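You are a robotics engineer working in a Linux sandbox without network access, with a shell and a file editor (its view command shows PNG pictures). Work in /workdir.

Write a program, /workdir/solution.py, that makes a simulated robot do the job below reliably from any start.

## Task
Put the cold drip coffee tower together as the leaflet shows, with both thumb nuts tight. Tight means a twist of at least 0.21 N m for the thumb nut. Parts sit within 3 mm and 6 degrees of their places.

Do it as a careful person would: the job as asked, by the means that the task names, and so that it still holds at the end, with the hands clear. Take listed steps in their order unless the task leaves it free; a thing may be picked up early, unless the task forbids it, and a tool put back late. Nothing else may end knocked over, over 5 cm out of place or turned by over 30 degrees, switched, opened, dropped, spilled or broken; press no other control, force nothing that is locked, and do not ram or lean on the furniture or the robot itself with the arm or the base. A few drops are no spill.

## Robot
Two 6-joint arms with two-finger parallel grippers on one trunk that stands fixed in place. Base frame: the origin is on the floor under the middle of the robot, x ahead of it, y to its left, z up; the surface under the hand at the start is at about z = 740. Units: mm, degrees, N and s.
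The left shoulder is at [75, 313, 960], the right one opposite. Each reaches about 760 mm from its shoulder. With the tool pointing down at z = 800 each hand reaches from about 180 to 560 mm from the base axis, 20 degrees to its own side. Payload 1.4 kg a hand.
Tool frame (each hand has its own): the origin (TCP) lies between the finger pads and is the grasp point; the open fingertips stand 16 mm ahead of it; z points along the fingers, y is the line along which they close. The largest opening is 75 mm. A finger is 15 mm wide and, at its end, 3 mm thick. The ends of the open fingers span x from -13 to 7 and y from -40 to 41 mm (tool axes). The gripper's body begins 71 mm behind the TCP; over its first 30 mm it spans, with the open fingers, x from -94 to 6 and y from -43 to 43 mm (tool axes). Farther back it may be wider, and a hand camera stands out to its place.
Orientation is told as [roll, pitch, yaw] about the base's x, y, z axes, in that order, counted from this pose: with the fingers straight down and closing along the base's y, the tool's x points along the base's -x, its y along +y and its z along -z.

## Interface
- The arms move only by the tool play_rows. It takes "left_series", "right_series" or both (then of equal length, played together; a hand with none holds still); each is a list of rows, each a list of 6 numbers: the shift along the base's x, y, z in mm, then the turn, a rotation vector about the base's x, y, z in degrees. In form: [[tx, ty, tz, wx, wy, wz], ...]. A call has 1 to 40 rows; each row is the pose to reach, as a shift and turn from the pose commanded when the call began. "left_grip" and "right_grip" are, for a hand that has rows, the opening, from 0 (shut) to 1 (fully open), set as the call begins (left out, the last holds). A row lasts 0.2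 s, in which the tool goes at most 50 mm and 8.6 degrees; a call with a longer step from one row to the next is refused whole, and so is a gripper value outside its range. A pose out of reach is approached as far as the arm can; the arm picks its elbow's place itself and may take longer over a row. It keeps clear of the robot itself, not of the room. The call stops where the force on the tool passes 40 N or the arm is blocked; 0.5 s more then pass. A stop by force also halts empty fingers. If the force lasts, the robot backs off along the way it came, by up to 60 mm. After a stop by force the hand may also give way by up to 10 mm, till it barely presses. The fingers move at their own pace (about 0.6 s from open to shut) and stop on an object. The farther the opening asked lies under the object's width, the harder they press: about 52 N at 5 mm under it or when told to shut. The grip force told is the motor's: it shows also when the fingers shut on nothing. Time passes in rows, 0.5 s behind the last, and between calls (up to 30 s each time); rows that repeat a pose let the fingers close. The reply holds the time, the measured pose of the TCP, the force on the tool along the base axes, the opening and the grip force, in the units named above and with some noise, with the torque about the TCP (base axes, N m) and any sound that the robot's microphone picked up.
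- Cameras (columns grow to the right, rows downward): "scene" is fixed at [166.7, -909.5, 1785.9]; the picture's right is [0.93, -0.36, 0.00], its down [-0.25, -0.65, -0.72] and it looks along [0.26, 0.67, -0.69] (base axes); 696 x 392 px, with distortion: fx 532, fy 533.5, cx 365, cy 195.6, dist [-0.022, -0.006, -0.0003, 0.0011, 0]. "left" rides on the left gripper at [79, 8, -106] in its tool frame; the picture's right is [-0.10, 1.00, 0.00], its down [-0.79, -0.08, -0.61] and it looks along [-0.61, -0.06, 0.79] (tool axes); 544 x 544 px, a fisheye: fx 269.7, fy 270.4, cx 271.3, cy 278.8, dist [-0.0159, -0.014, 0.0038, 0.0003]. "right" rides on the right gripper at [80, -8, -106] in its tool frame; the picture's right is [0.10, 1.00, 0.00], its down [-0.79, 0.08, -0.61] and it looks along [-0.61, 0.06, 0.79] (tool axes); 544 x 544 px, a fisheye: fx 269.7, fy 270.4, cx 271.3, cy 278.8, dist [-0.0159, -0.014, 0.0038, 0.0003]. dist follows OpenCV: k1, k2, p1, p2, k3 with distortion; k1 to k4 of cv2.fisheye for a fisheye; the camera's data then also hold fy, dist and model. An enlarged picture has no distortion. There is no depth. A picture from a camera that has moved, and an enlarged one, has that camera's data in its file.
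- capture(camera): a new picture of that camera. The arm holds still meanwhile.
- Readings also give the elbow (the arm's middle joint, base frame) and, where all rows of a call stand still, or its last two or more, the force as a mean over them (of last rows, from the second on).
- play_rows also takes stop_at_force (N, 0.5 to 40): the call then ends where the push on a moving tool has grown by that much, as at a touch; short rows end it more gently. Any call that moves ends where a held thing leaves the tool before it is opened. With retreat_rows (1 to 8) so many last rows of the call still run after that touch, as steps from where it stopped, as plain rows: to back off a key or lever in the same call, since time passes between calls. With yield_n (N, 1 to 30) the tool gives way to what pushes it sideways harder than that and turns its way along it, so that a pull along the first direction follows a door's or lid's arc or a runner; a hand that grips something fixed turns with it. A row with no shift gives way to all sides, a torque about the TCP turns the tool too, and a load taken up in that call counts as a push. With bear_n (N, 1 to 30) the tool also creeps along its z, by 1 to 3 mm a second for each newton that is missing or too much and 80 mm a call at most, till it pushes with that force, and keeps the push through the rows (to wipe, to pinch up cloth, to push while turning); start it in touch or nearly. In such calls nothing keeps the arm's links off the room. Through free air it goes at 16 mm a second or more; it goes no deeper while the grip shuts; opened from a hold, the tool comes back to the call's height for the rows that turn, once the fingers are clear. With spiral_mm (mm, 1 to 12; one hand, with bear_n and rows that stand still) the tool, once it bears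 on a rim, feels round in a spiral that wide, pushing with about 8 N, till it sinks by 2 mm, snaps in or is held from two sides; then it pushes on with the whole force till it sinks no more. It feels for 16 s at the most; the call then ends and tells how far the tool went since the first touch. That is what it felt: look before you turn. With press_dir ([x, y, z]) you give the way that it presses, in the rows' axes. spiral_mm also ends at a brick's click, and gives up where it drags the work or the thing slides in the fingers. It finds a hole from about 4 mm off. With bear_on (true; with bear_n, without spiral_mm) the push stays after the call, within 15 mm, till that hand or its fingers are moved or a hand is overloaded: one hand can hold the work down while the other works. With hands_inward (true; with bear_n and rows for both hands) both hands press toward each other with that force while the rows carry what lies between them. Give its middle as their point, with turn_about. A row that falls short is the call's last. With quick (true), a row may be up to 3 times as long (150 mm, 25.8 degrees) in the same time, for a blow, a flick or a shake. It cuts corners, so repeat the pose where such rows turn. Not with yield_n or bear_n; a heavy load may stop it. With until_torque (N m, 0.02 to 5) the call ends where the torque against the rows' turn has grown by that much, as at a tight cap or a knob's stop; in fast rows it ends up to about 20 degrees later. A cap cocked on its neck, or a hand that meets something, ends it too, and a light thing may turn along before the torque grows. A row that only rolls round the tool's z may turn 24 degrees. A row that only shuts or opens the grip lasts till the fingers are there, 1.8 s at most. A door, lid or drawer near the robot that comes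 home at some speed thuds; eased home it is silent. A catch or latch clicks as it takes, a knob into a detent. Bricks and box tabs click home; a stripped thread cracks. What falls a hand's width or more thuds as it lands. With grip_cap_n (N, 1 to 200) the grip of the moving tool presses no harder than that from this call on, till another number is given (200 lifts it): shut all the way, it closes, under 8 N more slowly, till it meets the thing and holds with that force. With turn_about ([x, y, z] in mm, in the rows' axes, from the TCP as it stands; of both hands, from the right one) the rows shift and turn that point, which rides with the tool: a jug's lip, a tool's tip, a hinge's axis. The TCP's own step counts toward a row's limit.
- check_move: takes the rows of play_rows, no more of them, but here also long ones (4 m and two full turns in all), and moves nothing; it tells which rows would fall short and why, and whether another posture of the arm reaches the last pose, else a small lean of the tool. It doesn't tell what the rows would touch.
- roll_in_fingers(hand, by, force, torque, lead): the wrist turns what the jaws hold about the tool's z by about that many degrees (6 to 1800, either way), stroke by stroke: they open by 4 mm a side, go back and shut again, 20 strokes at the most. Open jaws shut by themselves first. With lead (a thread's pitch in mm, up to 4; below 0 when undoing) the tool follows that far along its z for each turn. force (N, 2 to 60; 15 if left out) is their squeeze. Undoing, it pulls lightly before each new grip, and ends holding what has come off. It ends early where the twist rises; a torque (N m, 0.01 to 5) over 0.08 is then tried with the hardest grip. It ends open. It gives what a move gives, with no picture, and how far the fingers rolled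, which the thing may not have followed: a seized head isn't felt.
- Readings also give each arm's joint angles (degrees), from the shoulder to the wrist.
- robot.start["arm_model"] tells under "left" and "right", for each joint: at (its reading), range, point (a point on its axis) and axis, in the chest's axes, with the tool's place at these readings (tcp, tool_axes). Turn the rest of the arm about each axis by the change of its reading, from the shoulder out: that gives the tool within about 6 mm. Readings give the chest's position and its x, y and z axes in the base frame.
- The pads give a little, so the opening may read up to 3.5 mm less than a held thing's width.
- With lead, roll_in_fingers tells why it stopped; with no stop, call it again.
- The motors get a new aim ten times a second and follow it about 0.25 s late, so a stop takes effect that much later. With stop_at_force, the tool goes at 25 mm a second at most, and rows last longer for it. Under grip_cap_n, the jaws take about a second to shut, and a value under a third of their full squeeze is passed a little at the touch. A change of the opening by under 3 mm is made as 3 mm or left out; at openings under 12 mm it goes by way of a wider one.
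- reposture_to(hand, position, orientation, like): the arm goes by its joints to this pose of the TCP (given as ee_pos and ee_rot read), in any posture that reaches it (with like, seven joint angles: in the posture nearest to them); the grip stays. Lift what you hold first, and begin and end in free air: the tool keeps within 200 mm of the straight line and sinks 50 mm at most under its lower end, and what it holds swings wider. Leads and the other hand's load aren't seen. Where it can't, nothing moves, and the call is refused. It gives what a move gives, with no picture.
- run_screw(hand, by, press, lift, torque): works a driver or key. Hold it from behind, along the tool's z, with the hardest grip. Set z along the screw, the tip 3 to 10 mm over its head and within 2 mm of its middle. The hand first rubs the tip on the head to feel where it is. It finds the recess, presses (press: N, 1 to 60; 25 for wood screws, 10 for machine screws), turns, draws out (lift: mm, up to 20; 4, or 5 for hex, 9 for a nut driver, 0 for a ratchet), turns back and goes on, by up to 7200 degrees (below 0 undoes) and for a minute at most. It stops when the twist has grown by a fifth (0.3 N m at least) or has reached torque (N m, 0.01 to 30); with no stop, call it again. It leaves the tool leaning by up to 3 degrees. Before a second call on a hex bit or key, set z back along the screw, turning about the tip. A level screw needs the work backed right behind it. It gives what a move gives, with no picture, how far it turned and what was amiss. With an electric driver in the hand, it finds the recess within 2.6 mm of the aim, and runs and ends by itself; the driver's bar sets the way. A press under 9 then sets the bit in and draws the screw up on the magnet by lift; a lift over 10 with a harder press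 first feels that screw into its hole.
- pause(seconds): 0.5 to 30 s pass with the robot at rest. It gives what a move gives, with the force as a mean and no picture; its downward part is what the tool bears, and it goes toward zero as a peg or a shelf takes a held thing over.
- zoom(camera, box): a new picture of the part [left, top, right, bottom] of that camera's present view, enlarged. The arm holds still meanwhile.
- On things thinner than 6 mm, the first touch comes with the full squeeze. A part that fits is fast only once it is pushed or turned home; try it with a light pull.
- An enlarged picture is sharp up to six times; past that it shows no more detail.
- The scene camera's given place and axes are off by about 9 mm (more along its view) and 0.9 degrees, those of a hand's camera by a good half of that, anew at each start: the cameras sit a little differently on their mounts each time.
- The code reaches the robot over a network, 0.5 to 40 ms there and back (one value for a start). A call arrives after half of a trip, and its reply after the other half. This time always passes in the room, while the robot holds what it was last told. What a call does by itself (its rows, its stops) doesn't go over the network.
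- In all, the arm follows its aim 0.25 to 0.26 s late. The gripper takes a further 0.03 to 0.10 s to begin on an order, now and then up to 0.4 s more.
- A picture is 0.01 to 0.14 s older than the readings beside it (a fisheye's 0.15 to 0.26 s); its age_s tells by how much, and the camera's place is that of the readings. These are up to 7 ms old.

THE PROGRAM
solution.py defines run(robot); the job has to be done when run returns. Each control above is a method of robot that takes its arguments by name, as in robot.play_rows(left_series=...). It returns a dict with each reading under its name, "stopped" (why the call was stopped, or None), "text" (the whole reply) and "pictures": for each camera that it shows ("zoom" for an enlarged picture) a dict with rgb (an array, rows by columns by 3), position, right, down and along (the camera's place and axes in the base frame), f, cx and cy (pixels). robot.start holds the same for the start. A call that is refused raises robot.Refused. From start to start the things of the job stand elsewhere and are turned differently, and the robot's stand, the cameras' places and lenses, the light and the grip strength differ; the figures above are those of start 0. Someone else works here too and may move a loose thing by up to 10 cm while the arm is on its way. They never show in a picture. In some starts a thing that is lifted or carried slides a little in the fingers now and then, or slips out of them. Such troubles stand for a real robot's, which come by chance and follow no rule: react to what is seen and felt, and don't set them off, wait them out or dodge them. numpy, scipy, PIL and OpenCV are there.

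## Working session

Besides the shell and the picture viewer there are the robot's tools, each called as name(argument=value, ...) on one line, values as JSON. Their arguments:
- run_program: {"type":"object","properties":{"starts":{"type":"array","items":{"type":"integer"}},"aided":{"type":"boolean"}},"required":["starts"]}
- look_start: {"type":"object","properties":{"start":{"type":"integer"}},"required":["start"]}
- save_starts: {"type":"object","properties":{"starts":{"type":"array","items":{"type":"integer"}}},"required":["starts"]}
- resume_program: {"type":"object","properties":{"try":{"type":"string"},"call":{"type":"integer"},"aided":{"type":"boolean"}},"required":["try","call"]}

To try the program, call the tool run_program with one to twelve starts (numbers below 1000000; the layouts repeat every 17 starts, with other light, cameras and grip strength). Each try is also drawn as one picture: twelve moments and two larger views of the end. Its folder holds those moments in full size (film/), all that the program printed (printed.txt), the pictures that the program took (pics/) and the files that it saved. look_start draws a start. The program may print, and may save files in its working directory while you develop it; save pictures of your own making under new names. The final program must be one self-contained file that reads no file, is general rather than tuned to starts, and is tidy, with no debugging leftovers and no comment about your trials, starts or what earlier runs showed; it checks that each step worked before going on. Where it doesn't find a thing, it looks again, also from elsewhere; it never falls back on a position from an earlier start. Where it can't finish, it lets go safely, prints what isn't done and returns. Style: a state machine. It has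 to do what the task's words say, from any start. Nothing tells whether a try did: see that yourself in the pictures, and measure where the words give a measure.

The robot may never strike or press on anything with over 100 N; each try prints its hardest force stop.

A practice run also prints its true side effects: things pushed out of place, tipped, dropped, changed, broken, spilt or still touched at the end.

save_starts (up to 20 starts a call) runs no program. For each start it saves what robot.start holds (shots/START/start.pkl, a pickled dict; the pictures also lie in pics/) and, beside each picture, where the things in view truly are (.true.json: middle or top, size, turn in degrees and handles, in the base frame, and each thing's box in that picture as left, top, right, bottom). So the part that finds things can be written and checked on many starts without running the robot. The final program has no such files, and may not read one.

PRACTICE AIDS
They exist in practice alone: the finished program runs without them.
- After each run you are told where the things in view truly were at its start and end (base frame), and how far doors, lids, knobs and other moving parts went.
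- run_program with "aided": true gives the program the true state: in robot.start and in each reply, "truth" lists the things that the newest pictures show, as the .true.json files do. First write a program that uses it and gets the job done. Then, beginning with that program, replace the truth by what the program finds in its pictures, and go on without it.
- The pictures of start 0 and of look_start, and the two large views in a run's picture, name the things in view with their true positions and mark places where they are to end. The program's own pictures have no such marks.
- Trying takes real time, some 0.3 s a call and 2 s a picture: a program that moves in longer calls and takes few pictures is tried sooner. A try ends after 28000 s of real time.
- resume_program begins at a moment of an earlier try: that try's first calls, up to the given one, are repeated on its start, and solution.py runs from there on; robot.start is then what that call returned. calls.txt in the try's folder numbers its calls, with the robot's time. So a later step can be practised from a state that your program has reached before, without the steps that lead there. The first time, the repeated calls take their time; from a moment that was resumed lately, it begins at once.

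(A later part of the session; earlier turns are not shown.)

```bash
cd /workdir && cat src/00_head.py src/10_geometry.py src/20_shapes.py
```

```text
"""Puts the cold drip coffee tower together as its leaflet shows."""
from collections import namedtuple
from copy import copy
from enum import Enum, auto
from functools import lru_cache
from operator import itemgetter

import cv2
import numpy as np
from scipy.spatial import ConvexHull
from scipy.spatial.transform import Rotation

cv2.setNumThreads(1)
first = itemgetter(0)
# ----------------------------------------------------------------------------------------------
# Rigid motions. Lengths are mm, angles degrees, poses 4 x 4 matrices (or stacks of them).
# ----------------------------------------------------------------------------------------------

EX, EY, UP = np.eye(3)


def dot(a, b):
    return np.einsum("...i,...i->...", a, b)


def cross(a, b):
    a, b = np.asarray(a), np.asarray(b)
    return a[..., [1, 2, 0]] * b[..., [2, 0, 1]] - a[..., [2, 0, 1]] * b[..., [1, 2, 0]]


def norm(v):
    return np.sqrt(dot(v, v))


def unit(v):
    return v / np.maximum(norm(v), 1e-9)[..., None]


def turn(vector):
    """The rotation matrix of a rotation vector."""
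    vector = np.radians(np.asarray(vector, float))
    return Rotation.from_rotvec(vector.reshape(-1, 3)).as_matrix().reshape(vector.shape + (3,))


def turn_vector(matrix):
    flat = Rotation.from_matrix(matrix.reshape(-1, 3, 3)).as_rotvec()
    return np.degrees(flat).reshape(matrix.shape[:-1])


def turn_onto(a, b):
    """The shortest rotation that takes direction a to direction b."""
    axis = cross(a, b)
    angle = np.degrees(np.arctan2(norm(axis), dot(a, b)))
    axis = np.where(norm(axis)[..., None] > 1e-9, axis, cross(a, [0.6, 0.8, 1e-3]))
    return turn(unit(axis) * angle[..., None])


def angle_between(a, b):
    return np.degrees(np.arctan2(norm(cross(a, b)), dot(a, b)))


def pose(rotation=np.eye(3), place=(0.0, 0.0, 0.0)):
    rotation, place = np.asarray(rotation, float), np.asarray(place, float)
    result = np.zeros(np.broadcast_shapes(rotation.shape[:-2], place.shape[:-1]) + (4, 4))
    result[..., :3, :3], result[..., :3, 3], result[..., 3, 3] = rotation, place, 1.0
    return result


def shift(x, y=None, z=None):
    return pose(place=x if y is None else np.stack(np.broadcast_arrays(x, y, z), -1))


def spin(angle, axis=UP):
    return pose(turn(np.multiply.outer(angle, axis)))


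def inverse(p):
    back = np.swapaxes(p[..., :3, :3], -1, -2)
    return pose(back, -(back @ p[..., :3, 3:])[..., 0])


def apply(p, points):
    """Points (n, 3) or one point, moved by a pose or by each of a stack of poses."""
    points = np.asarray(points, float)
    if points.ndim == 1:
        return p[..., :3, :3] @ points + p[..., :3, 3]
    return points @ np.swapaxes(p[..., :3, :3], -1, -2) + p[..., None, :3, 3]


def nudged(p, step, about=(0.0, 0.0, 0.0)):
    """p shifted by step[:3] and turned by step[3:] about its own point `about`."""
    step = np.asarray(step, float)
    rotation = turn(step[..., 3:]) @ p[..., :3, :3]
    return pose(rotation, apply(p, about) + step[..., :3] - rotation @ np.asarray(about, float))


def difference(p, q, about=(0.0, 0.0, 0.0)):
    """The step by which nudged() takes q to p."""
    rotation = p[..., :3, :3] @ np.swapaxes(q[..., :3, :3], -1, -2)
    return np.concatenate([apply(p, about) - apply(q, about), turn_vector(rotation)], -1)


def blend(p, q, share):
    return nudged(p, np.multiply.outer(share, difference(q, p)))


def drawn_back(tool, distance):
    return tool @ shift(0, 0, -np.asarray(distance, float))


def raised(place, height):
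    return shift(0, 0, np.asarray(height, float)) @ place


def heading(v):
    return np.degrees(np.arctan2(v[..., 1], v[..., 0]))


def wrapped(angle, period=360.0):
    return (angle + period / 2) % period - period / 2


def grid(*axes):
    """All combinations of the given values, one a row."""
    return np.stack(np.meshgrid(*axes, indexing="ij"), -1).reshape(-1, len(axes)).astype(float)


def spaced(low, high, step):
    return np.linspace(low, high, int(np.ceil((high - low) / step)) + 1)


def circle(count):
    angle = np.arange(count) * 2 * np.pi / count
    return np.stack([np.cos(angle), np.sin(angle), 0 * angle], 1)
# ----------------------------------------------------------------------------------------------
# The shapes of the things. Each has its origin in the middle of its underside.
# ----------------------------------------------------------------------------------------------

TABLE = 740.0
BOARD_THICKNESS = 8.0
PLATE, ROD_X, ROD_TOP, SPIGOT = 22.0, 72.0, 226.0, 22.0

Outline = namedtuple("Outline", "points along outward weight")


class Shape:
    """The edges that a camera may see on a thing, and the tubes and boxes that it fills."""

    def __init__(self, name, colour):
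        self.name, self.colour = name, colour
        self.edges, self.tubes, self.boxes, self.skin = [], [], [], []

    def edge(self, points, along, face, other_face, rounding, weight, crease):
        """Points where two faces meet. crease is their weight when both faces are in sight."""
        inward = (face + other_face) / (1 + dot(face, other_face))[..., None]
        columns = np.broadcast_arrays(points - rounding * inward, along, face, other_face,
                                      np.array([rounding, weight, crease], float))
        self.edges.append(np.hstack(columns))
        return self

    def line(self, start, end, face, other_face, rounding=0.0, weight=1.0, crease=1.0, step=5.0):
        start, end = np.array(start, float), np.array(end, float)
        count = max(2, int(norm(end - start) / step))
        points = start + np.outer((np.arange(count) + 0.5) / count, end - start)
        return self.edge(points, unit(end - start), face, other_face, rounding, weight, crease)

    def ring(self, radius, z, slopes, rounding=0.0, weight=1.0, crease=0.5, x=0.0):
        """A round edge. slopes tell where its faces look: 0 outward, 90 up, 180 inward."""
        out = circle(int(np.clip(radius * 2.4, 16, 56)))
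        faces = [out * np.cos(a) + UP * np.sin(a) for a in np.radians(slopes)]
        return self.edge(out * radius + [x, 0, z], cross(UP, out), *faces, rounding, weight,
                         crease)

    def tube(self, bore, radius, low, high, rounding=0.5, weight=1.0, foot=0.5, rim=1.0, x=0.0,
             step=2.5):
        """foot and rim tell how plainly its lower and its upper edge show."""
        self.tubes.append((x, bore, radius, low, high))
        self.ring(radius, high, (0, 90), rounding, weight * rim, weight * rim * 0.4, x)
        self.ring(radius, low, (-90, 0), rounding, weight * foot, weight * foot * 0.4, x)
        if bore:
            self.ring(bore, high, (90, 180), rounding / 2, weight * 0.6, weight * 0.4, x)
            self.ring(bore, low, (180, 270), rounding / 2, weight * 0.3, weight * 0.2, x)
        for way in (UP, -UP):
            self.line([x, 0, low + rounding + 0.5], [x, 0, high - rounding - 0.5], 0 * UP, 0 * UP,
                      radius, weight, 0.0, step)
            self.edges[-1][:, 3:6] = way
        around = circle(max(4, int(radius)))
        self.skin += [around * radius + [x, 0, z] for z in spaced(low, high, 7)]
        self.skin += [circle(int(r) + 1) * r + [x, 0, z] for z in (low, high)
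                      for r in np.arange(bore, radius - 5, 8)]
        return self

    def box(self, length, width, high, rounding, foot, crease):
        size = np.array([length / 2, width / 2, high])
        self.boxes.append((size * [-1, -1, 0], size))
        corners = size * [[1, 1, 1], [-1, 1, 1], [-1, -1, 1], [1, -1, 1]]
        faces = [EY, -EX, -EY, EX]
        step = max(5.0, length / 40)
        for i, (a, b) in enumerate(zip(corners, np.roll(corners, -1, 0))):
            inset, down = unit(b - a) * 2, UP * high
            self.line(a + inset, b - inset, faces[i], UP, rounding, 1.0, crease, step)
            self.line(a + inset - down, b - inset - down, faces[i], -UP, rounding, foot,
                      foot * crease, step)
            self.line(b - down + 2 * UP, b - 2 * UP, faces[i], faces[i - 3], rounding, 1, crease, 3)
        inner = grid(*(spaced(low, top, 9) for low, top in zip(*self.boxes[-1])))
        self.skin.append(inner[np.any((np.abs(inner) > size - 0.1), 1)])
        return self

    def done(self, middle, core):
        """core: points that show the thing's colour from whichever side it is seen."""
        self.edges, self.skin = np.vstack(self.edges), np.vstack(self.skin)
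        self.middle, self.core = UP * middle, np.array(core, float)
        self.radius = norm(self.skin - self.middle).max()
        self.height = self.skin[:, 2].max()
        self.round = not self.boxes
        return self

    def joined(self, other, offset):
        """This shape with another one fixed on it."""
        shape = copy(self)
        shape.edges = np.vstack([self.edges, other.edges + np.r_[offset, np.zeros(12)]])
        shape.skin = np.vstack([self.skin, other.skin + offset])
        shape.boxes = self.boxes + [(low + offset, high + offset) for low, high in other.boxes]
        shape.tubes = self.tubes + [tuple(np.add(tube, [offset[0], 0, 0, offset[2], offset[2]]))
                                    for tube in other.tubes]
        return shape

    def distance(self, points):
        """How far points lie outside the thing."""
        gaps = [np.max(np.maximum(low - points, points - high), -1) for low, high in self.boxes]
        for x, bore, radius, low, high in self.tubes:
            off, z = np.hypot(points[..., 0] - x, points[..., 1]), points[..., 2]
            side = np.maximum(off - radius, bore - off) if bore else off - radius
            gaps.append(np.maximum(side, np.maximum(low - z, z - high)))
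        return np.min(gaps, 0)

    def hides(self, points, eye, grown=0.0):
        """Which of the points the thing hides from the eye."""
        length, ray = norm(eye - points), unit(eye - points) + 1e-9

        def between(start, way, low, high):
            a, b = (low - start) / way, (high - start) / way
            return np.minimum(a, b), np.maximum(a, b)

        def within(start, radius):
            a, b = dot(ray[:, :2], ray[:, :2]), dot(start, ray[:, :2])
            half = np.sqrt(np.maximum(b * b - a * (dot(start, start) - radius ** 2), 0))
            return (-b - half) / a, (-b + half) / a

        hidden = np.zeros(len(points), bool)
        for x, bore, radius, low, high in self.tubes:
            start = points[:, :2] - [x, 0]
            a, b = between(points[:, 2], ray[:, 2], low - grown, high + grown)
            c, d = within(start, radius + grown)
            enter, leave = np.maximum(np.maximum(a, c), 1), np.minimum(np.minimum(b, d), length)
            inside = np.maximum(leave - enter, 0)
            if bore:
                c, d = within(start, bore - grown)
                inside -= np.maximum(np.minimum(leave, d) - np.maximum(enter, c), 0)
            hidden |= inside > 0.2
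        for low, high in self.boxes:
            a, b = between(points, ray, low - grown + 0.5, high + grown - 0.5)
            hidden |= np.minimum(b.min(1), length) - np.maximum(a.max(1), 1) > 0.2
        return hidden

    def outline(self, eye):
        """The edges that are in sight from the eye, which is given in the thing's own axes."""
        centre, along, face, other_face, rest = np.split(self.edges, 5, 1)
        rounding, weight, crease = rest.T
        sight, both = eye - centre, face + other_face
        shown, other_shown = dot(sight, face) > 0, dot(sight, other_face) > 0
        outward = unit(cross(along, sight))
        outward *= np.where(dot(outward, both) < 0, -1, 1)[:, None]
        across = sight - along * dot(sight, along)[:, None]
        lean = np.minimum(rounding / norm(across), 1)[:, None]
        grazed = outward * np.sqrt(1 - lean ** 2) + unit(across) * lean
        folded = shown & other_shown
        points = centre + rounding[:, None] * np.where(folded[:, None], unit(both), grazed)
        weight = np.where(folded, crease, weight) * (shown | other_shown | (norm(both) == 0))
        keep = np.flatnonzero(weight > 0)
        keep = keep[~self.hides(points[keep], eye, -0.45)]
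        return Outline(points[keep], along[keep], outward[keep], weight[keep])


def rings_of(radii, heights, count=6):
    return np.vstack([circle(count) * r + UP * z for r in radii for z in heights])


def base_shape():
    shape = Shape("base", "walnut").box(200, 110, PLATE, 2.6, 0.0, 0.3)
    shape.tube(28.8, 35.4, PLATE - 1, PLATE + 7.4, 1.1, 0.7, 0.0)
    shape.ring(35.4, PLATE, (-1, 1), weight=0).ring(28.8, PLATE, (179, 181), weight=0)
    for x in (-ROD_X, ROD_X):
        shape.tube(0, 4, PLATE + 2, ROD_TOP - 3, 0.0, foot=0, rim=0, x=x, step=4.0)
        shape.ring(3, ROD_TOP, (0, 90), 0.2, 2, 1, x).ring(4, ROD_TOP - 8, (-1, 1), 0, 0, 2, x)
        shape.skin.append(circle(4) * 3 + [x, 0, ROD_TOP])
    return shape.done(60, grid([-88, -52, 52, 88], [-42, -15, 15, 42], [PLATE]))


def shelf_shape():
    shape = Shape("shelf", "walnut").box(180, 56, 12, 0.6, 0.15, 0.5)
    for x, radius in ((-ROD_X, 4.6), (0, 19.5), (ROD_X, 4.6)):
        shape.ring(radius, 12, (90, 180), 0.0, 1.0, 0.7, x)
        shape.ring(radius, 0, (180, 270), 0.0, 0.0, 0.0, x)
    return shape.done(6, grid([-82, -55, -32, 32, 55, 82], [-19, 19], [6]))


def beaker_shape(name, colour, radius, height):
    shape = Shape(name, colour).tube(0, 18.45, 1.5, SPIGOT, 0.0, foot=0).tube(0, 17, 0, 2, weight=0)
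    shape.ring(18.45, 1.5, (-45, 0), crease=0.3).ring(17, 0, (-90, -45), crease=0.3)
    shape.tube(0, radius, SPIGOT, 26, 0.1, foot=1, rim=0).ring(radius, 26.4, (-1, 1), 0, 0, 0.5)
    shape.tube(radius - 3, radius, 26, height, 0.6, foot=0)
    return shape.done(height / 2 + 4, rings_of([radius - 8], [26, height / 2 + 8, height - 8]))


BASE = base_shape()
SHELF = shelf_shape()
BOARD = (Shape("board", "tan").box(220, 270, BOARD_THICKNESS, 0.6, 0.5, 0.3)
         .done(4, grid(spaced(-96, 96, 48), spaced(-120, 120, 48), [BOARD_THICKNESS])))
SLEEVE = (Shape("sleeve", "black").tube(4.9, 10, 0, 86, 1.0)
          .done(43, rings_of([5], spaced(8, 78, 14), 3)))
PEG = Shape("peg", "tan").tube(0, 5, 0, 18).done(9, [[0, 0, 9]])
NUT = (Shape("thumb nut", "brass").tube(4.6, 9.2, 0, 4.8, 0.3, 0.5, 1.0)
       .tube(4.6, 13.8, 4.3, 15.6, 0.7, foot=1.0, step=1.5).done(9, rings_of([9.5], [7, 13])))
CARAFE = (Shape("carafe", "red").tube(0, 26, 0, 2, weight=0).tube(0, 27.7, 1.5, 41, 0.8, rim=0)
          .tube(24.6, 28.1, 40.5, 51, 0.0, 1.5, 1.0).tube(24.6, 27.7, 50.5, 66, 0.3, foot=0.0)
          .done(33, rings_of([28], [46], 16)))
CUP = beaker_shape("filter cup", "cream", 26, 56)
TANK = beaker_shape("tank", "blue", 28, 82)
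SIEVE = (Shape("sieve", "black").tube(0, 22.2, 0, 3.5, 0.3).tube(0, 2.5, 3, 33, 0.0, 1.0, 0.0, step=2)
         .tube(0, 7, 32.5, 48, 2.0, 2.0, 1.0, step=1.5).done(20, rings_of([3.5], [38, 44], 4)))
LID = (Shape("lid", "walnut").tube(0, 24.3, 0, 5.5, 0.5, 0.5).tube(0, 28.8, 5, 13.5, 2.0, foot=1.0)
       .tube(0, 9, 13, 30.2, 5.0, 0.7, 0.0, step=1.5).done(13, rings_of([12, 22], [10], 8)))
PARTS = [CARAFE, TANK, SHELF, SHELF, SLEEVE, SLEEVE, SLEEVE, SLEEVE, LID, NUT, NUT, SIEVE, CUP]


# The hand, as convex pieces in the tool's axes.

FULL_OPENING = 75.0
FINGER_TIP = 16.0


@lru_cache(maxsize=None)
def hand_pieces(opening):
    """The corners of the fingers, the body, the motor, the camera's stick and the camera."""
    tip = [(6, 16, 3), (-5, 16, 3), (-21, 0, 4), (-55, -24, 9), (8, -24, 10)]
    root = [(8, -20, 9), (-55, -24, 9), (-95, -36, 9), (-95, -47, 20), (8, -47, 22)]
    pieces = [np.array([(x, side * (opening / 2 + y), z) for x, z, thick in corners
                        for y in (0, thick)], float) for side in (1, -1) for corners in (tip, root)]
    half = max(44, opening / 2 + 22)
    pieces.append(grid([-95, 8], [-half, half], [-72, -45]))
    pieces.append(grid([-95, -15], [-44, 44], [-101, -72]))
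    pieces.append(np.vstack([circle(8) * 33 + [-44, 0, z] for z in (-200, -72)]))
    pieces.append(grid([-15, 72], [-14, 14], [-122, -109]))
    pieces.append(grid([72, 98], [-20, 20], [-127, -101]))
    return pieces


@lru_cache(maxsize=None)
def hand_planes(opening):
    """The faces of all pieces as rows (normal, offset), and the first row of each piece."""
    planes = [np.unique(ConvexHull(piece).equations.round(5), axis=0)
              for piece in hand_pieces(opening)]
    return np.vstack(planes), np.cumsum([0] + [len(rows) for rows in planes[:-1]])


def hand_hides(points, eye, tool, opening):
    """Which of the points a hand hides from the eye, which may be its own camera."""
    back = inverse(tool)
    points, eye = apply(back, points), apply(back, eye)
    to_hand, own = np.array([-10, 0, -80]) - eye, norm(eye - [80, 0, -106]) < 30
    ray = unit(points - eye)
    near = ray @ [-122, 0, -74] > -12 if own else norm(cross(ray, to_hand)) < 145
    hidden = np.zeros(len(points), bool)
    if near.any():
        planes, firsts = hand_planes(round(opening))
        at_eye = (planes[:, :3] @ eye + planes[:, 3] - 1.5)[:, None]
        at_point = planes[:, :3] @ points[near].T + planes[:, 3:] - 1.5
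        crossing = at_eye / (at_eye - at_point + 1e-9)
        enter = np.maximum.reduceat(np.where(at_point < at_eye, crossing, 0), firsts)
        leave = np.minimum.reduceat(np.where(at_point >= at_eye, crossing, 1), firsts)
        hidden[near] = (np.maximum(enter, 0) < np.minimum(leave, 1))[:-3 if own else None].any(0)
    return hidden


def finger_shape(opening):
    """The edges of the fingers' ends that their own camera sees."""
    shape = Shape("fingers", "black")
    edges = [((6, 3.1, 15), (8.2, 5.9, -12)), ((8.5, 6.1, -14), (8.5, 8.6, -20)),
             ((6, 0.6, 16), (6, 2.5, 16)), ((5, 0, 16), (-4.2, 0, 16)),
             ((-6, 0, 15.1), (-21, 0, -2.1))]
    for side in (1, -1):
        for ends in edges:
            start, end = (np.array(ends) + EY * opening / 2) * [1, side, 1]
            shape.line(start, end, 0 * UP, 0 * UP, step=norm(end - start) / 8.5)
            shape.skin.append([start, end])
    return shape.done(8, [[0, 0, 0]])
```

```bash
cd /workdir && cat src/30_camera.py src/35_finder.py
```

```text
# ----------------------------------------------------------------------------------------------
# Cameras, and fitting shapes to the edges in their pictures.
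# ----------------------------------------------------------------------------------------------

Fit = namedtuple("Fit", "pose quality in_sight firmness")


def sample(image, pixels):
    """The image's values at an array of pixels."""
    flat = pixels.reshape(len(pixels), -1, 2).astype(np.float32)
    values = cv2.remap(image, flat, None, cv2.INTER_LINEAR, borderMode=cv2.BORDER_REPLICATE)
    return values.reshape(pixels.shape[:-1] + (-1,))


class Picture:
    """One picture and its lens. Points are given in the camera's axes."""

    def __init__(self, data):
        self.rgb = np.asarray(data["rgb"])
        self.size = np.array(self.rgb.shape[1::-1])
        self.focal = np.array([data["f"], data.get("fy", data["f"])])
        self.centre = np.array([data["cx"], data["cy"]]) - 0.5
        self.fisheye, self.distortion = data.get("model") == "fisheye", data.get("dist")
        u, _, v = np.linalg.svd(np.stack([data["right"], data["down"], data["along"]], 1))
        self.told = pose(u @ v, data["position"])
        self.cache = {}

    def project(self, points):
        k = self.distortion
        if self.fisheye:
            off = np.hypot(points[..., 0], points[..., 1]) + 1e-9
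            angle = np.arctan2(off, points[..., 2])
            square = np.minimum(angle * angle, 1.7)
            bent = angle * (1 + square * (k[0] + square * (k[1] + square * (k[2] + square * k[3]))))
            flat = points[..., :2] * (bent / off)[..., None]
        else:
            flat = points[..., :2] / np.maximum(points[..., 2:], 1e-3)
        return flat * self.focal + self.centre

    def shows(self, pixels, margin=2):
        inside = (pixels >= margin) & (pixels <= self.size - 1 - margin)
        inside = inside[..., 0] & inside[..., 1]
        if self.fisheye:
            inside &= norm(pixels - self.centre) < 1.04 * self.focal[0] - margin
        return inside

    def blurred(self, blur):
        if blur not in self.cache:
            self.cache[blur] = cv2.GaussianBlur(self.rgb.astype(np.float32), (0, 0), blur)
        return self.cache[blur]

    def slopes(self, blur):
        """The way across the edge at each pixel, as a vector of twice its angle, less shading."""
        if ("slopes", blur) not in self.cache:
            level = np.log(self.blurred(0.8 * blur) + 25)
            x, y = (cv2.Sobel(level, cv2.CV_32F, *order) / 8 for order in ((1, 0), (0, 1)))
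            doubled = np.stack([(x * x - y * y).sum(2), (2 * x * y).sum(2)], -1)
            strength = (np.sqrt(norm(doubled)) * blur)[..., None]
            strength[~self.shows(np.indices(self.size).T)] = 0
            field = unit(doubled * 1e8) * strength / (strength + 0.025)
            self.cache["slopes", blur] = field - 0.8 * cv2.GaussianBlur(field, (0, 0), 2 * blur)
        return self.cache["slopes", blur]

    def edges_near(self, points, along, outward, reach):
        """For each point, its three strongest edges within reach: how far out, and how strong."""
        pixels = self.project(points)
        tangent = unit(self.project(points + along * 0.1) - pixels)
        normal = tangent[:, ::-1] * [-1, 1]
        scale = dot(self.project(points + outward * 0.1) - pixels, normal) * 10
        span = max(reach * np.median(np.abs(scale)), 2.5)
        step = max(1.0, span / 14)
        offsets = np.arange(-int(span / step) - 3, int(span / step) + 4) * step
        line = pixels[:, None] + normal[:, None] * offsets[:, None]
        image = self.blurred(0.7 if step < 1.5 else 1.5 if step < 3 else 3.0)
        profile = sum(sample(image, line + tangent[:, None] * aside * step)
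                      for aside in (-1.5, 0, 1.5)) / 3
        change = norm(profile[:, 2:] - profile[:, :-2])
        before, here, after = change[:, :-2], change[:, 1:-1], change[:, 2:]
        peak = (here >= before) & (here > after) & self.shows(line[:, 2:-2])
        strength = peak * here / (profile[:, 2:-2].mean(2) + 30)
        finer = (0.5 * (before - after) / np.minimum(before - 2 * here + after, -1e-6))
        places = (offsets[2:-2] + step * finer.clip(-0.5, 0.5)) / scale[:, None]
        best = np.argsort(-strength, 1)[:, :3]
        return (np.take_along_axis(places, best, 1), np.take_along_axis(strength, best, 1),
                1 / np.abs(scale))


class View:
    """What a hand's camera shows from one place: the whole picture and enlarged parts of it."""

    def __init__(self, arm):
        self.arm = arm
        self.whole = Picture(arm.robot.capture(camera=arm.name)["pictures"][arm.name])
        self.pictures = [self.whole]
        arm.note(self.whole.told @ inverse(arm.mount))
        self.joints, self.slack, self.opening = arm.joints, arm.slack, arm.opening
        self.in_front, self.other_hand = [], (arm.twin.tool, arm.twin.opening)
        self.locate()

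    def locate(self, correction=np.eye(4)):
        """Works out where the hand and the camera were, by what is known of the arm now."""
        self.tool = correction @ self.arm.true_pose(self.joints, self.slack)
        self.camera = self.tool @ self.arm.true_mount()
        self.eye, self.to_camera = self.camera[:3, 3], inverse(self.camera)

    def pixels(self, points):
        return self.whole.project(apply(self.to_camera, points))

    def enlarge(self, points, margin=4):
        """Takes an enlarged picture of the points, as far as they are in the field of view."""
        pixels = self.pixels(points)
        pixels = pixels[self.whole.shows(pixels)]
        if len(pixels):
            self.enlarge_box(*(pixels.min(0) - margin), *(pixels.max(0) + margin + 1))

    def enlarge_box(self, *box):
        box = np.clip(box, 0, np.tile(self.whole.size, 2)).astype(int).tolist()
        try:
            reply = self.arm.robot.zoom(camera=self.arm.name, box=box)
        except self.arm.robot.Refused:
            return
        enlarged = self.pictures[:-1] + [Picture(reply["pictures"]["zoom"])]
        self.pictures = sorted(enlarged, key=lambda picture: -picture.focal[0]) + [self.whole]

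    def open_to(self, points, things=None, grown=1.0):
        """Which points are in the picture and hidden neither by the hand nor by other things."""
        free = self.whole.shows(self.pixels(points))
        for hand in ((self.tool, self.opening), self.other_hand):
            free[free] = ~hand_hides(points[free], self.eye, *hand)
        sight = unit(points - self.eye)
        for shape, place in self.in_front if things is None else things:
            to_thing = apply(place, shape.middle) - self.eye
            near = np.flatnonzero(free & (norm(cross(sight, to_thing)) < shape.radius + 4))
            if len(near):
                own = inverse(place)
                free[near] = ~shape.hides(apply(own, points[near]), apply(own, self.eye), grown)
        return free

    def outline(self, shape, place):
        """The shape's edges in sight, in the base frame, and the share of them that this is."""
        points, along, outward, weight = shape.outline(apply(inverse(place), self.eye))
        points, back = apply(place, points), place[:3, :3].T
        keep = np.ones(len(points), bool) if shape.name == "fingers" else self.open_to(points)
        return (Outline(points[keep], along[keep] @ back, outward[keep] @ back, weight[keep]),
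                weight[keep].sum() / max(weight.sum(), 1e-6))

    def support(self, outline, motions, blur, offsets=0.0):
        """How well the whole picture's edges suit an outline, after each motion or offset."""
        some = np.linspace(0, len(outline.points) - 1, min(len(outline.points), 110)).astype(int)
        points, along, _, weight = (column[some] for column in outline)
        pixels = self.whole.project(apply(motions, points))
        x, y = unit(self.whole.project(apply(motions, points + along * 0.1)) - pixels).T
        doubled = np.stack([y * y - x * x, -2 * x * y]).T * weight[:, None] / weight.sum()
        return np.einsum("...ij,...ij", sample(self.whole.slopes(blur), pixels + offsets), doubled)

    def match(self, shape, place, steps, blur, about=None):
        """The poses that the steps lead to, and the support of each."""
        places = nudged(place, steps, shape.middle if about is None else about)
        outline, _ = self.outline(shape, place)
        if len(outline.points) < 8:
            return places, np.zeros(len(places))
        motions = np.array_split(self.to_camera @ places @ inverse(place), len(places) // 4000 + 1)
        return places, np.concatenate([self.support(outline, some, blur) for some in motions])

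    def measure(self, outline, reach):
        """edges_near for each point of an outline, from the sharpest picture that shows it."""
        points = apply(self.to_camera, outline.points)
        along, outward = (v @ self.camera[:3, :3] for v in (outline.along, outline.outward))
        places, strength = np.zeros((2, len(points), 3))
        pixel, left = np.ones(len(points)), np.ones(len(points), bool)
        for picture in self.pictures:
            if not left.any():
                break
            i = np.flatnonzero(left & picture.shows(picture.project(points), 4))
            if len(i):
                left[i] = False
                places[i], strength[i], pixel[i] = picture.edges_near(points[i], along[i],
                                                                      outward[i], reach)
        return places, strength, pixel

    def fit(self, shape, place, reaches, expected=None, known=None):
        """Draws the shape onto the edges nearby, searching less far each round.

        expected and known, a matrix from within(), tell where it is thought to be beforehand.
        """
        known = within(30, 30) if known is None else known
        for reach in reaches:
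            outline, in_sight = self.outline(shape, place)
            if len(outline.points) < 12:
                return Fit(place, 0.0, in_sight, 0 * known)
            places, strength, pixel = self.measure(outline, reach)
            lever = outline.points - apply(place, shape.middle)
            effect = np.hstack([outline.outward, np.radians(cross(lever, outline.outward))])
            noise = np.hypot(0.35 * pixel, 0.12)[:, None]
            trust = strength / (strength + 0.12) * np.sqrt(
                strength / np.maximum(strength.max(1, keepdims=True), 1e-6))
            wanted = difference(place if expected is None else expected, place, shape.middle)
            step = np.zeros(6)
            for share in (0.6, 0.45, 0.3, 0.22, 0.15, 0.15):
                width = np.maximum(np.maximum(reach, 2.5 * pixel[:, None]) * share, 1.3 * noise)
                miss = places - (effect @ step)[:, None]
                pull = trust / (1 + (miss / width) ** 2 / 2) ** 2
                chosen = np.arange(len(miss)), pull.argmax(1)
                weight = pull[chosen] * outline.weight / noise[:, 0] ** 2
                firmness = (effect.T * weight) @ effect
                step += np.linalg.solve(firmness + known + 0.01 * np.eye(6),
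                                        effect.T @ (weight * miss[chosen]) + known @ (wanted - step))
            place = nudged(place, step, shape.middle)
        found = (strength / (strength + 0.06) * np.exp(-(miss / noise) ** 2 / 8)).max(1)
        return Fit(place, found @ outline.weight / outline.weight.sum(), in_sight, firmness)


def within(shifts, turns, axes=np.eye(3)):
    """The firmness of a pose that is known to so many mm and degrees along these axes."""
    spread = np.r_[np.broadcast_to(shifts, 3), np.broadcast_to(turns, 3)]
    axes = np.kron(np.eye(2), axes)
    return axes / spread ** 2 @ axes.T


def scatter(fit, floor):
    """The covariance of a fit, which is no firmer than floor."""
    return 4 * np.linalg.inv(fit.firmness + 1e-3 * np.eye(6)) + np.linalg.inv(floor)


def trust(shape, view, fit):
    """The firmness of a fit, which is surest across the line of sight."""
    sight, axis = apply(fit.pose, shape.middle) - view.eye, fit.pose[:3, 2]
    floor = within([0.15, 0.15, 0.015 * norm(sight)], [0.5, 0.5, 0.2], turn_onto(UP, unit(sight)))
    if shape.round:
        aside = unit(cross(axis, sight))
        floor[3:, 3:] = within(1, [2, 0.3, 1], np.stack([aside, cross(axis, aside), axis], 1))[3:, 3:]
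        fit = fit._replace(firmness=fit.firmness + np.outer(*[np.r_[0, 0, 0, axis]] * 2))
    return np.linalg.inv(scatter(fit, floor))


def fused(shape, views, fits):
    """One pose from the fits in several views."""
    best = max(fits, key=lambda fit: fit.quality)
    firmness, pull = 1e-6 * np.eye(6), np.zeros(6)
    for view, fit in zip(views, fits):
        weight = trust(shape, view, fit) * (fit.quality / max(best.quality, 0.01)) ** 6
        firmness += weight
        pull += weight @ difference(nearest_turn(shape, fit.pose, best.pose), best.pose, shape.middle)
    return best._replace(pose=nudged(best.pose, np.linalg.solve(firmness, pull), shape.middle))
# ----------------------------------------------------------------------------------------------
# Finding things: colour tells where to try a shape, and its edges decide.
# ----------------------------------------------------------------------------------------------

# Ranges of brightness, redness and yellowness, as logarithms and counted from the table's white.
COLOURS = {
    "black": [(-4.0, -1.3), (-0.1, 0.27), (-0.2, 1.6)],
    "walnut": [(-1.7, -0.42), (0.22, 0.56), (0.15, 1.5)],
    "brass": [(-1.2, 0.2), (-0.2, 0.19), (0.8, 3.0)],
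    "tan": [(-0.75, 0.2), (0.06, 0.22), (0.2, 0.8)],
    "red": [(-1.5, 0.1), (0.58, 2.0), (-0.1, 2.0)],
    "blue": [(-2.3, 0.0), (-1.0, -0.06), (-1.2, -0.1)],
    "cream": [(-1.2, 0.3), (-0.03, 0.13), (-0.05, 0.3)],
}
COLOUR_AXES = np.array([[1, 1, 0], [0, -1.18, 1], [0, 0.18, -1]])
COLOUR_SOFTNESS = np.array([0.07, 0.018, 0.04])
COVER = {CARAFE: 0.45, CUP: 0.7}  # how much less of their colour these show than other things
MAP_STEP = 3.0
MAP_X, MAP_Y = np.arange(160, 900, MAP_STEP), np.arange(-780, 660, MAP_STEP)
FARTHEST_THING = 790.0
GOOD_FIT = 0.5


def resting_ways(shape, tipped):
    """Rotations in which a shape may be found: as it normally stands, or tipped."""
    if not shape.round:
        yaws = hinge(np.arange(0, 180, 5), 2)
        if not tipped:
            return yaws
        return np.vstack([yaws @ turn(tip) for tip in ([10, 0, 0], [-10, 0, 0], [90, 0, 0])])
    if not tipped:
        return np.eye(3)[None]
    ways = [hinge(180, 1)]
    for tilt in (22, 45, 68, 90, 112, 140):
        count = int(np.clip(shape.radius * np.sin(np.radians(tilt)) * 0.7, 10, 28))
        ways += list(hinge(np.arange(count) * 360 / count, 2) @ hinge(tilt, 1))
    return np.array(ways)


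@lru_cache(maxsize=None)
def rough_outline(shape, *eye):
    outline = shape.outline(np.array(eye) + 0.1)
    return Outline(*(column[::len(column) // 80 + 1] for column in outline))


def table_white(view):
    """The colour of the bare table, which is the palest thing on it."""
    points = grid(spaced(200, 680, 15), np.clip(view.eye[1], -250, 250) + spaced(-300, 300, 15), [TABLE])
    colours = sample(view.whole.blurred(0.7), view.pixels(points[view.open_to(points, [])])[None])[0]
    return np.median(colours[colours[:, 2] >= np.percentile(colours[:, 2], 65)], 0)


class Finder:
    """Searches one view for things that are not known yet."""

    def __init__(self, view, floor, known):
        self.view, self.floor, self.known = view, floor, list(known)
        self.tones = np.log((view.whole.blurred(0.7) + 6) / (table_white(view) + 6)) @ COLOUR_AXES
        self.map = grid(MAP_X, MAP_Y, [TABLE + 4])
        self.map_pixels = view.pixels(self.map)
        self.unexplained = view.open_to(self.map, self.known)
        self.colours = {}

    def colour(self, name):
        """How well each pixel suits the colour, from 0 to 1."""
        if name not in self.colours:
            low, high = np.transpose(COLOURS[name])
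            inside = np.minimum(self.tones - low, high - self.tones) / COLOUR_SOFTNESS
            self.colours[name] = np.prod(0.5 + 0.5 * np.tanh(inside / 2), -1).astype(np.float32)
        return self.colours[name]

    def colour_share(self, shape, pixels):
        share = sample(self.colour(shape.colour), pixels)[..., 0].mean(-1)
        return np.minimum(share / (0.75 * COVER.get(shape, 1.0)), 1.0)

    def explain(self, shape, place):
        self.known.append((shape, place))
        self.unexplained &= self.view.open_to(self.map, [(shape, place)], 3.0)

    def busy(self, mask, pixels):
        """Where edges run in all directions. They give away what is as pale as the table."""
        slopes = sample(self.view.whole.slopes(1.0), pixels)
        slopes *= (mask & (norm(slopes) > 0.27))[..., None]
        total, aligned = (cv2.GaussianBlur(a, (0, 0), 20 / MAP_STEP) for a in (norm(slopes), slopes))
        mixed = total - norm(aligned)
        return (mixed > np.maximum(0.75 * cv2.dilate(mixed, np.ones((25, 25))), 0.012)).astype(np.uint8)

    def patches(self, shape, near):
        """For each patch of the shape's colour, points of the table that it may be seen before."""
        size = (len(MAP_X), len(MAP_Y))
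        pixels = self.map_pixels.reshape(size + (2,))
        mask = (sample(self.colour(shape.colour), pixels)[..., 0] > 0.45).astype(np.uint8)
        mask = cv2.morphologyEx(mask, cv2.MORPH_OPEN, np.ones((2, 2)))
        mask &= self.unexplained.reshape(size)
        if shape is CUP:
            mask = self.busy(mask, pixels)
        if near is not None:
            centre, radius = near
            sight = unit(self.map - self.view.eye)
            mask &= (norm(cross(sight, centre - self.view.eye)) < radius).reshape(size)
        hollow = norm(shape.core - shape.core.mean(0)).min()
        disc = cv2.getStructuringElement(cv2.MORPH_ELLIPSE, (2 * int(hollow / MAP_STEP) + 3,) * 2)
        count, labels = cv2.connectedComponents(cv2.dilate(mask, disc))
        areas = np.bincount(labels[mask > 0], minlength=count) * MAP_STEP ** 2
        least = 0.15 * np.prod(np.sort(np.ptp(shape.core, axis=0) + 6)[1:]) * COVER.get(shape, 1.0) ** 2
        stride = 1 if shape.round else 2 if shape.radius < 130 else 3
        points = self.map.reshape(size + (3,))[::stride, ::stride]
        return [points[labels[::stride, ::stride] == label] for label in np.argsort(-areas)[:8]
                if areas[label] > least]

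    def resting(self, shape, ways, seeds):
        """The poses in which the shape, turned in these ways, rests in front of the seeds."""
        eye, centre = self.view.eye, ways @ shape.core.mean(0)
        over = centre[:, 2] - (ways[:, 2] @ shape.skin.T).min(1)
        points = seeds + 0 * centre
        for _ in range(2):
            height = over + (TABLE if shape in (BOARD, BASE) else self.floor(points))
            points = eye + (seeds - eye) * ((height - eye[2]) / (TABLE + 4 - eye[2]))[:, None]
        return pose(ways, points - centre)

    def rough_guesses(self, shape, seeds, ways, blur):
        """Slides the shape's picture over a few seeds. Gives merits, and their ways and seeds."""
        view, found = self.view, []
        middle = seeds[norm(seeds - seeds.mean(0)).argmin()]
        offsets = (view.pixels(seeds) - view.pixels(middle))[:, None]
        for way, place in zip(ways, self.resting(shape, ways, middle)):
            share = self.colour_share(shape, view.pixels(apply(place, shape.core)) + offsets)
            best = np.flatnonzero(share > max(0.35, 0.7 * share.max()))
            if len(best) and place[0, 3] < FARTHEST_THING + shape.radius:
                eye = (view.eye - place[:3, 3]) @ way
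                if shape.round:
                    place, eye = place @ pose(hinge(heading(eye), 2)), [norm(eye[:2]), 0, eye[2]]
                outline = rough_outline(shape, *np.round(np.divide(eye, 50)) * 50)
                merit = (view.support(outline, view.to_camera @ place, blur, offsets[best])
                         * (0.3 + 0.7 * share[best]))
                found += [(merit[i], way, seeds[best[i]]) for i in np.argsort(-merit)[:3]]
        return found

    def guesses(self, shape, seeds, ways):
        """The likeliest poses of the shape, at rest, in front of these points of the table."""
        blur = 1.0 if shape.round else 1.0 + shape.radius / 70
        parts = np.ceil((np.ptp(seeds, axis=0) + 1) / 75)
        cells = (seeds - seeds.min(0)) * parts // (np.ptp(seeds, axis=0) + 1) @ [1, 100, 0]
        rough = [guess for cell in np.unique(cells)
                 for guess in self.rough_guesses(shape, seeds[cells == cell], ways, blur)]
        if not rough:
            return []
        _, ways, seeds = map(np.array, zip(*sorted(rough, key=first)[:-90:-1]))
        steps = grid(*[np.array([-1, 0, 1]) * (1.5 + shape.radius / 40)] * 2, [0], [0], [0],
                     np.array([-1, 0, 1]) * (6 if shape.round else 2))
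        found = []
        for place in distinct(shape, self.resting(shape, ways, seeds), 5, 16):
            places, support = self.view.match(shape, place, steps, blur)
            merit = support * (0.3 + 0.7 * self.colour_share(
                shape, self.view.pixels(apply(places, shape.core))))
            found.append((merit.max(), places[merit.argmax()]))
        return distinct(shape, [place for _, place in sorted(found, key=first)[::-1]], 7, 5)

    def merit(self, shape, fit):
        share = self.colour_share(shape, self.view.pixels(apply(fit.pose[None], shape.core)))[0]
        return fit.quality * (0.5 + 0.5 * share) * min(1.0, 0.4 + fit.in_sight)

    def candidates(self, shape, near):
        """Fits that may be the shape. near is None, or a point and a distance to keep to."""
        view, found, tilt = self.view, [], np.degrees(12 / shape.radius)
        spread = within([25, 25, 3], [tilt, tilt, 20])
        for seeds in self.patches(shape, near):
            guesses = [guess for tipped in (False, True)[:1 + (shape is not BOARD)]
                       for guess in self.guesses(shape, seeds, resting_ways(shape, tipped))]
            fits = [view.fit(shape, guess, (shape.radius / 12 + 3, 5, 3, 2), guess, spread)
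                    for guess in guesses]
            found += sorted(((self.merit(shape, fit), fit) for fit in fits), key=first)[-3:]
        return [(merit, fit.pose) for merit, fit in found if merit > 0.6 * GOOD_FIT]


class Search:
    """Looks for things in several views at once. A find has to hold in all that show it."""

    def __init__(self, views, floor, known):
        self.finders = [Finder(view, floor, known) for view in views]

    def judged(self, shape, place):
        """The merit of a place in all views, and the place that suits them best."""
        seen, lean = [], 900 / shape.radius ** 1.3
        for finder in self.finders:
            view = finder.view
            if view.open_to(apply(place, shape.skin[::7])).mean() > 0.3:
                across = turn_onto(UP, unit(place[:3, 3] - view.eye)).T
                steps = grid(*[spaced(-8, 8, 2)] * 2, [0]) @ across
                places, support = view.match(shape, place, np.hstack([steps, 0 * steps]), 1.0)
                start = places[(support - norm(steps) / 400).argmax()]
                seen.append((finder, view.fit(shape, start, (4, 3), place, within(6, lean))))
        if not seen:
            return 0.0, place
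        finders, fits = zip(*seen)
        views, merits, weights = [finder.view for finder in finders], [0.2], [0.15]
        place, last = fused(shape, views, fits).pose, []
        for finder, fit in seen:
            sight = apply(place, shape.middle) - finder.view.eye
            aside = difference(fit.pose, place, shape.middle)[:3]
            start = shift(aside - unit(sight) * dot(aside, unit(sight))) @ place
            last.append(finder.view.fit(shape, start, (3, 2, 1.3), start, within(2.5, lean / 3)))
            merits.append(finder.merit(shape, last[-1]) - (norm(start[:3, 3] - place[:3, 3]) / 25) ** 2)
            weights.append((last[-1].in_sight * 400 / norm(sight)) ** 2)
        return np.average(merits, weights=weights), fused(shape, views, last).pose

    def find(self, shape, count=1, near=None):
        """Up to count finds of the shape, as merits and poses, the best first."""
        for finder in self.finders:
            finder.view.in_front = finder.known
        ranked = sorted((pair for finder in self.finders for pair in finder.candidates(shape, near)),
                        key=first, reverse=True)
        places = distinct(shape, [place for _, place in ranked], 5, 8 + 6 * count)
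        found = []
        for merit, place in sorted((self.judged(shape, place) for place in places), key=first, reverse=True):
            if merit > 0.72 * GOOD_FIT and len(found) < count and not any(
                    overlap(shape, place, *other) for other in self.finders[0].known):
                found.append((merit, place))
                for finder in self.finders:
                    finder.explain(shape, place)
        return found


def overlap(shape, place, other, other_place):
    """Whether two things would fill the same room."""
    inside = other.distance(apply(inverse(other_place) @ place, shape.skin))
    return (inside < 1).mean() > 0.3 or norm(apply(place, shape.middle) - apply(other_place, other.middle)) < 18


def apart(shape, place, other):
    """How far a shape is from one pose in the other, turns that leave it the same aside."""
    if shape.round:
        ends = np.array([[0, 0, 0], [0, 0, shape.height]])
        lean = np.radians(angle_between(place[:3, 2], other[:3, 2])) * shape.radius * 0.7
        return max(norm(apply(place, ends) - apply(other, ends)).max(), lean)
    corner = shape.boxes[0][1]
    ends = np.array([corner, corner * [1, -1, 1]])
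    return min(norm(apply(place, ends) - apply(other @ spin(a), ends)).max() for a in (0, 180))


def distinct(shape, places, distance, count):
    """The first few of the places that are apart from each other."""
    chosen = []
    for place in places:
        if len(chosen) < count and all(apart(shape, place, other) > distance for other in chosen):
            chosen.append(place)
    return chosen


def nearest_turn(shape, place, like):
    """The same place for the shape, turned about its axis to lie as near to `like` as can be."""
    own = place[:3, :3].T @ like[:3, :3]
    angle = np.degrees(np.arctan2(own[1, 0] - own[0, 1], own[0, 0] + own[1, 1]))
    return place @ spin(angle if shape.round else 180 * round(angle / 180))
```

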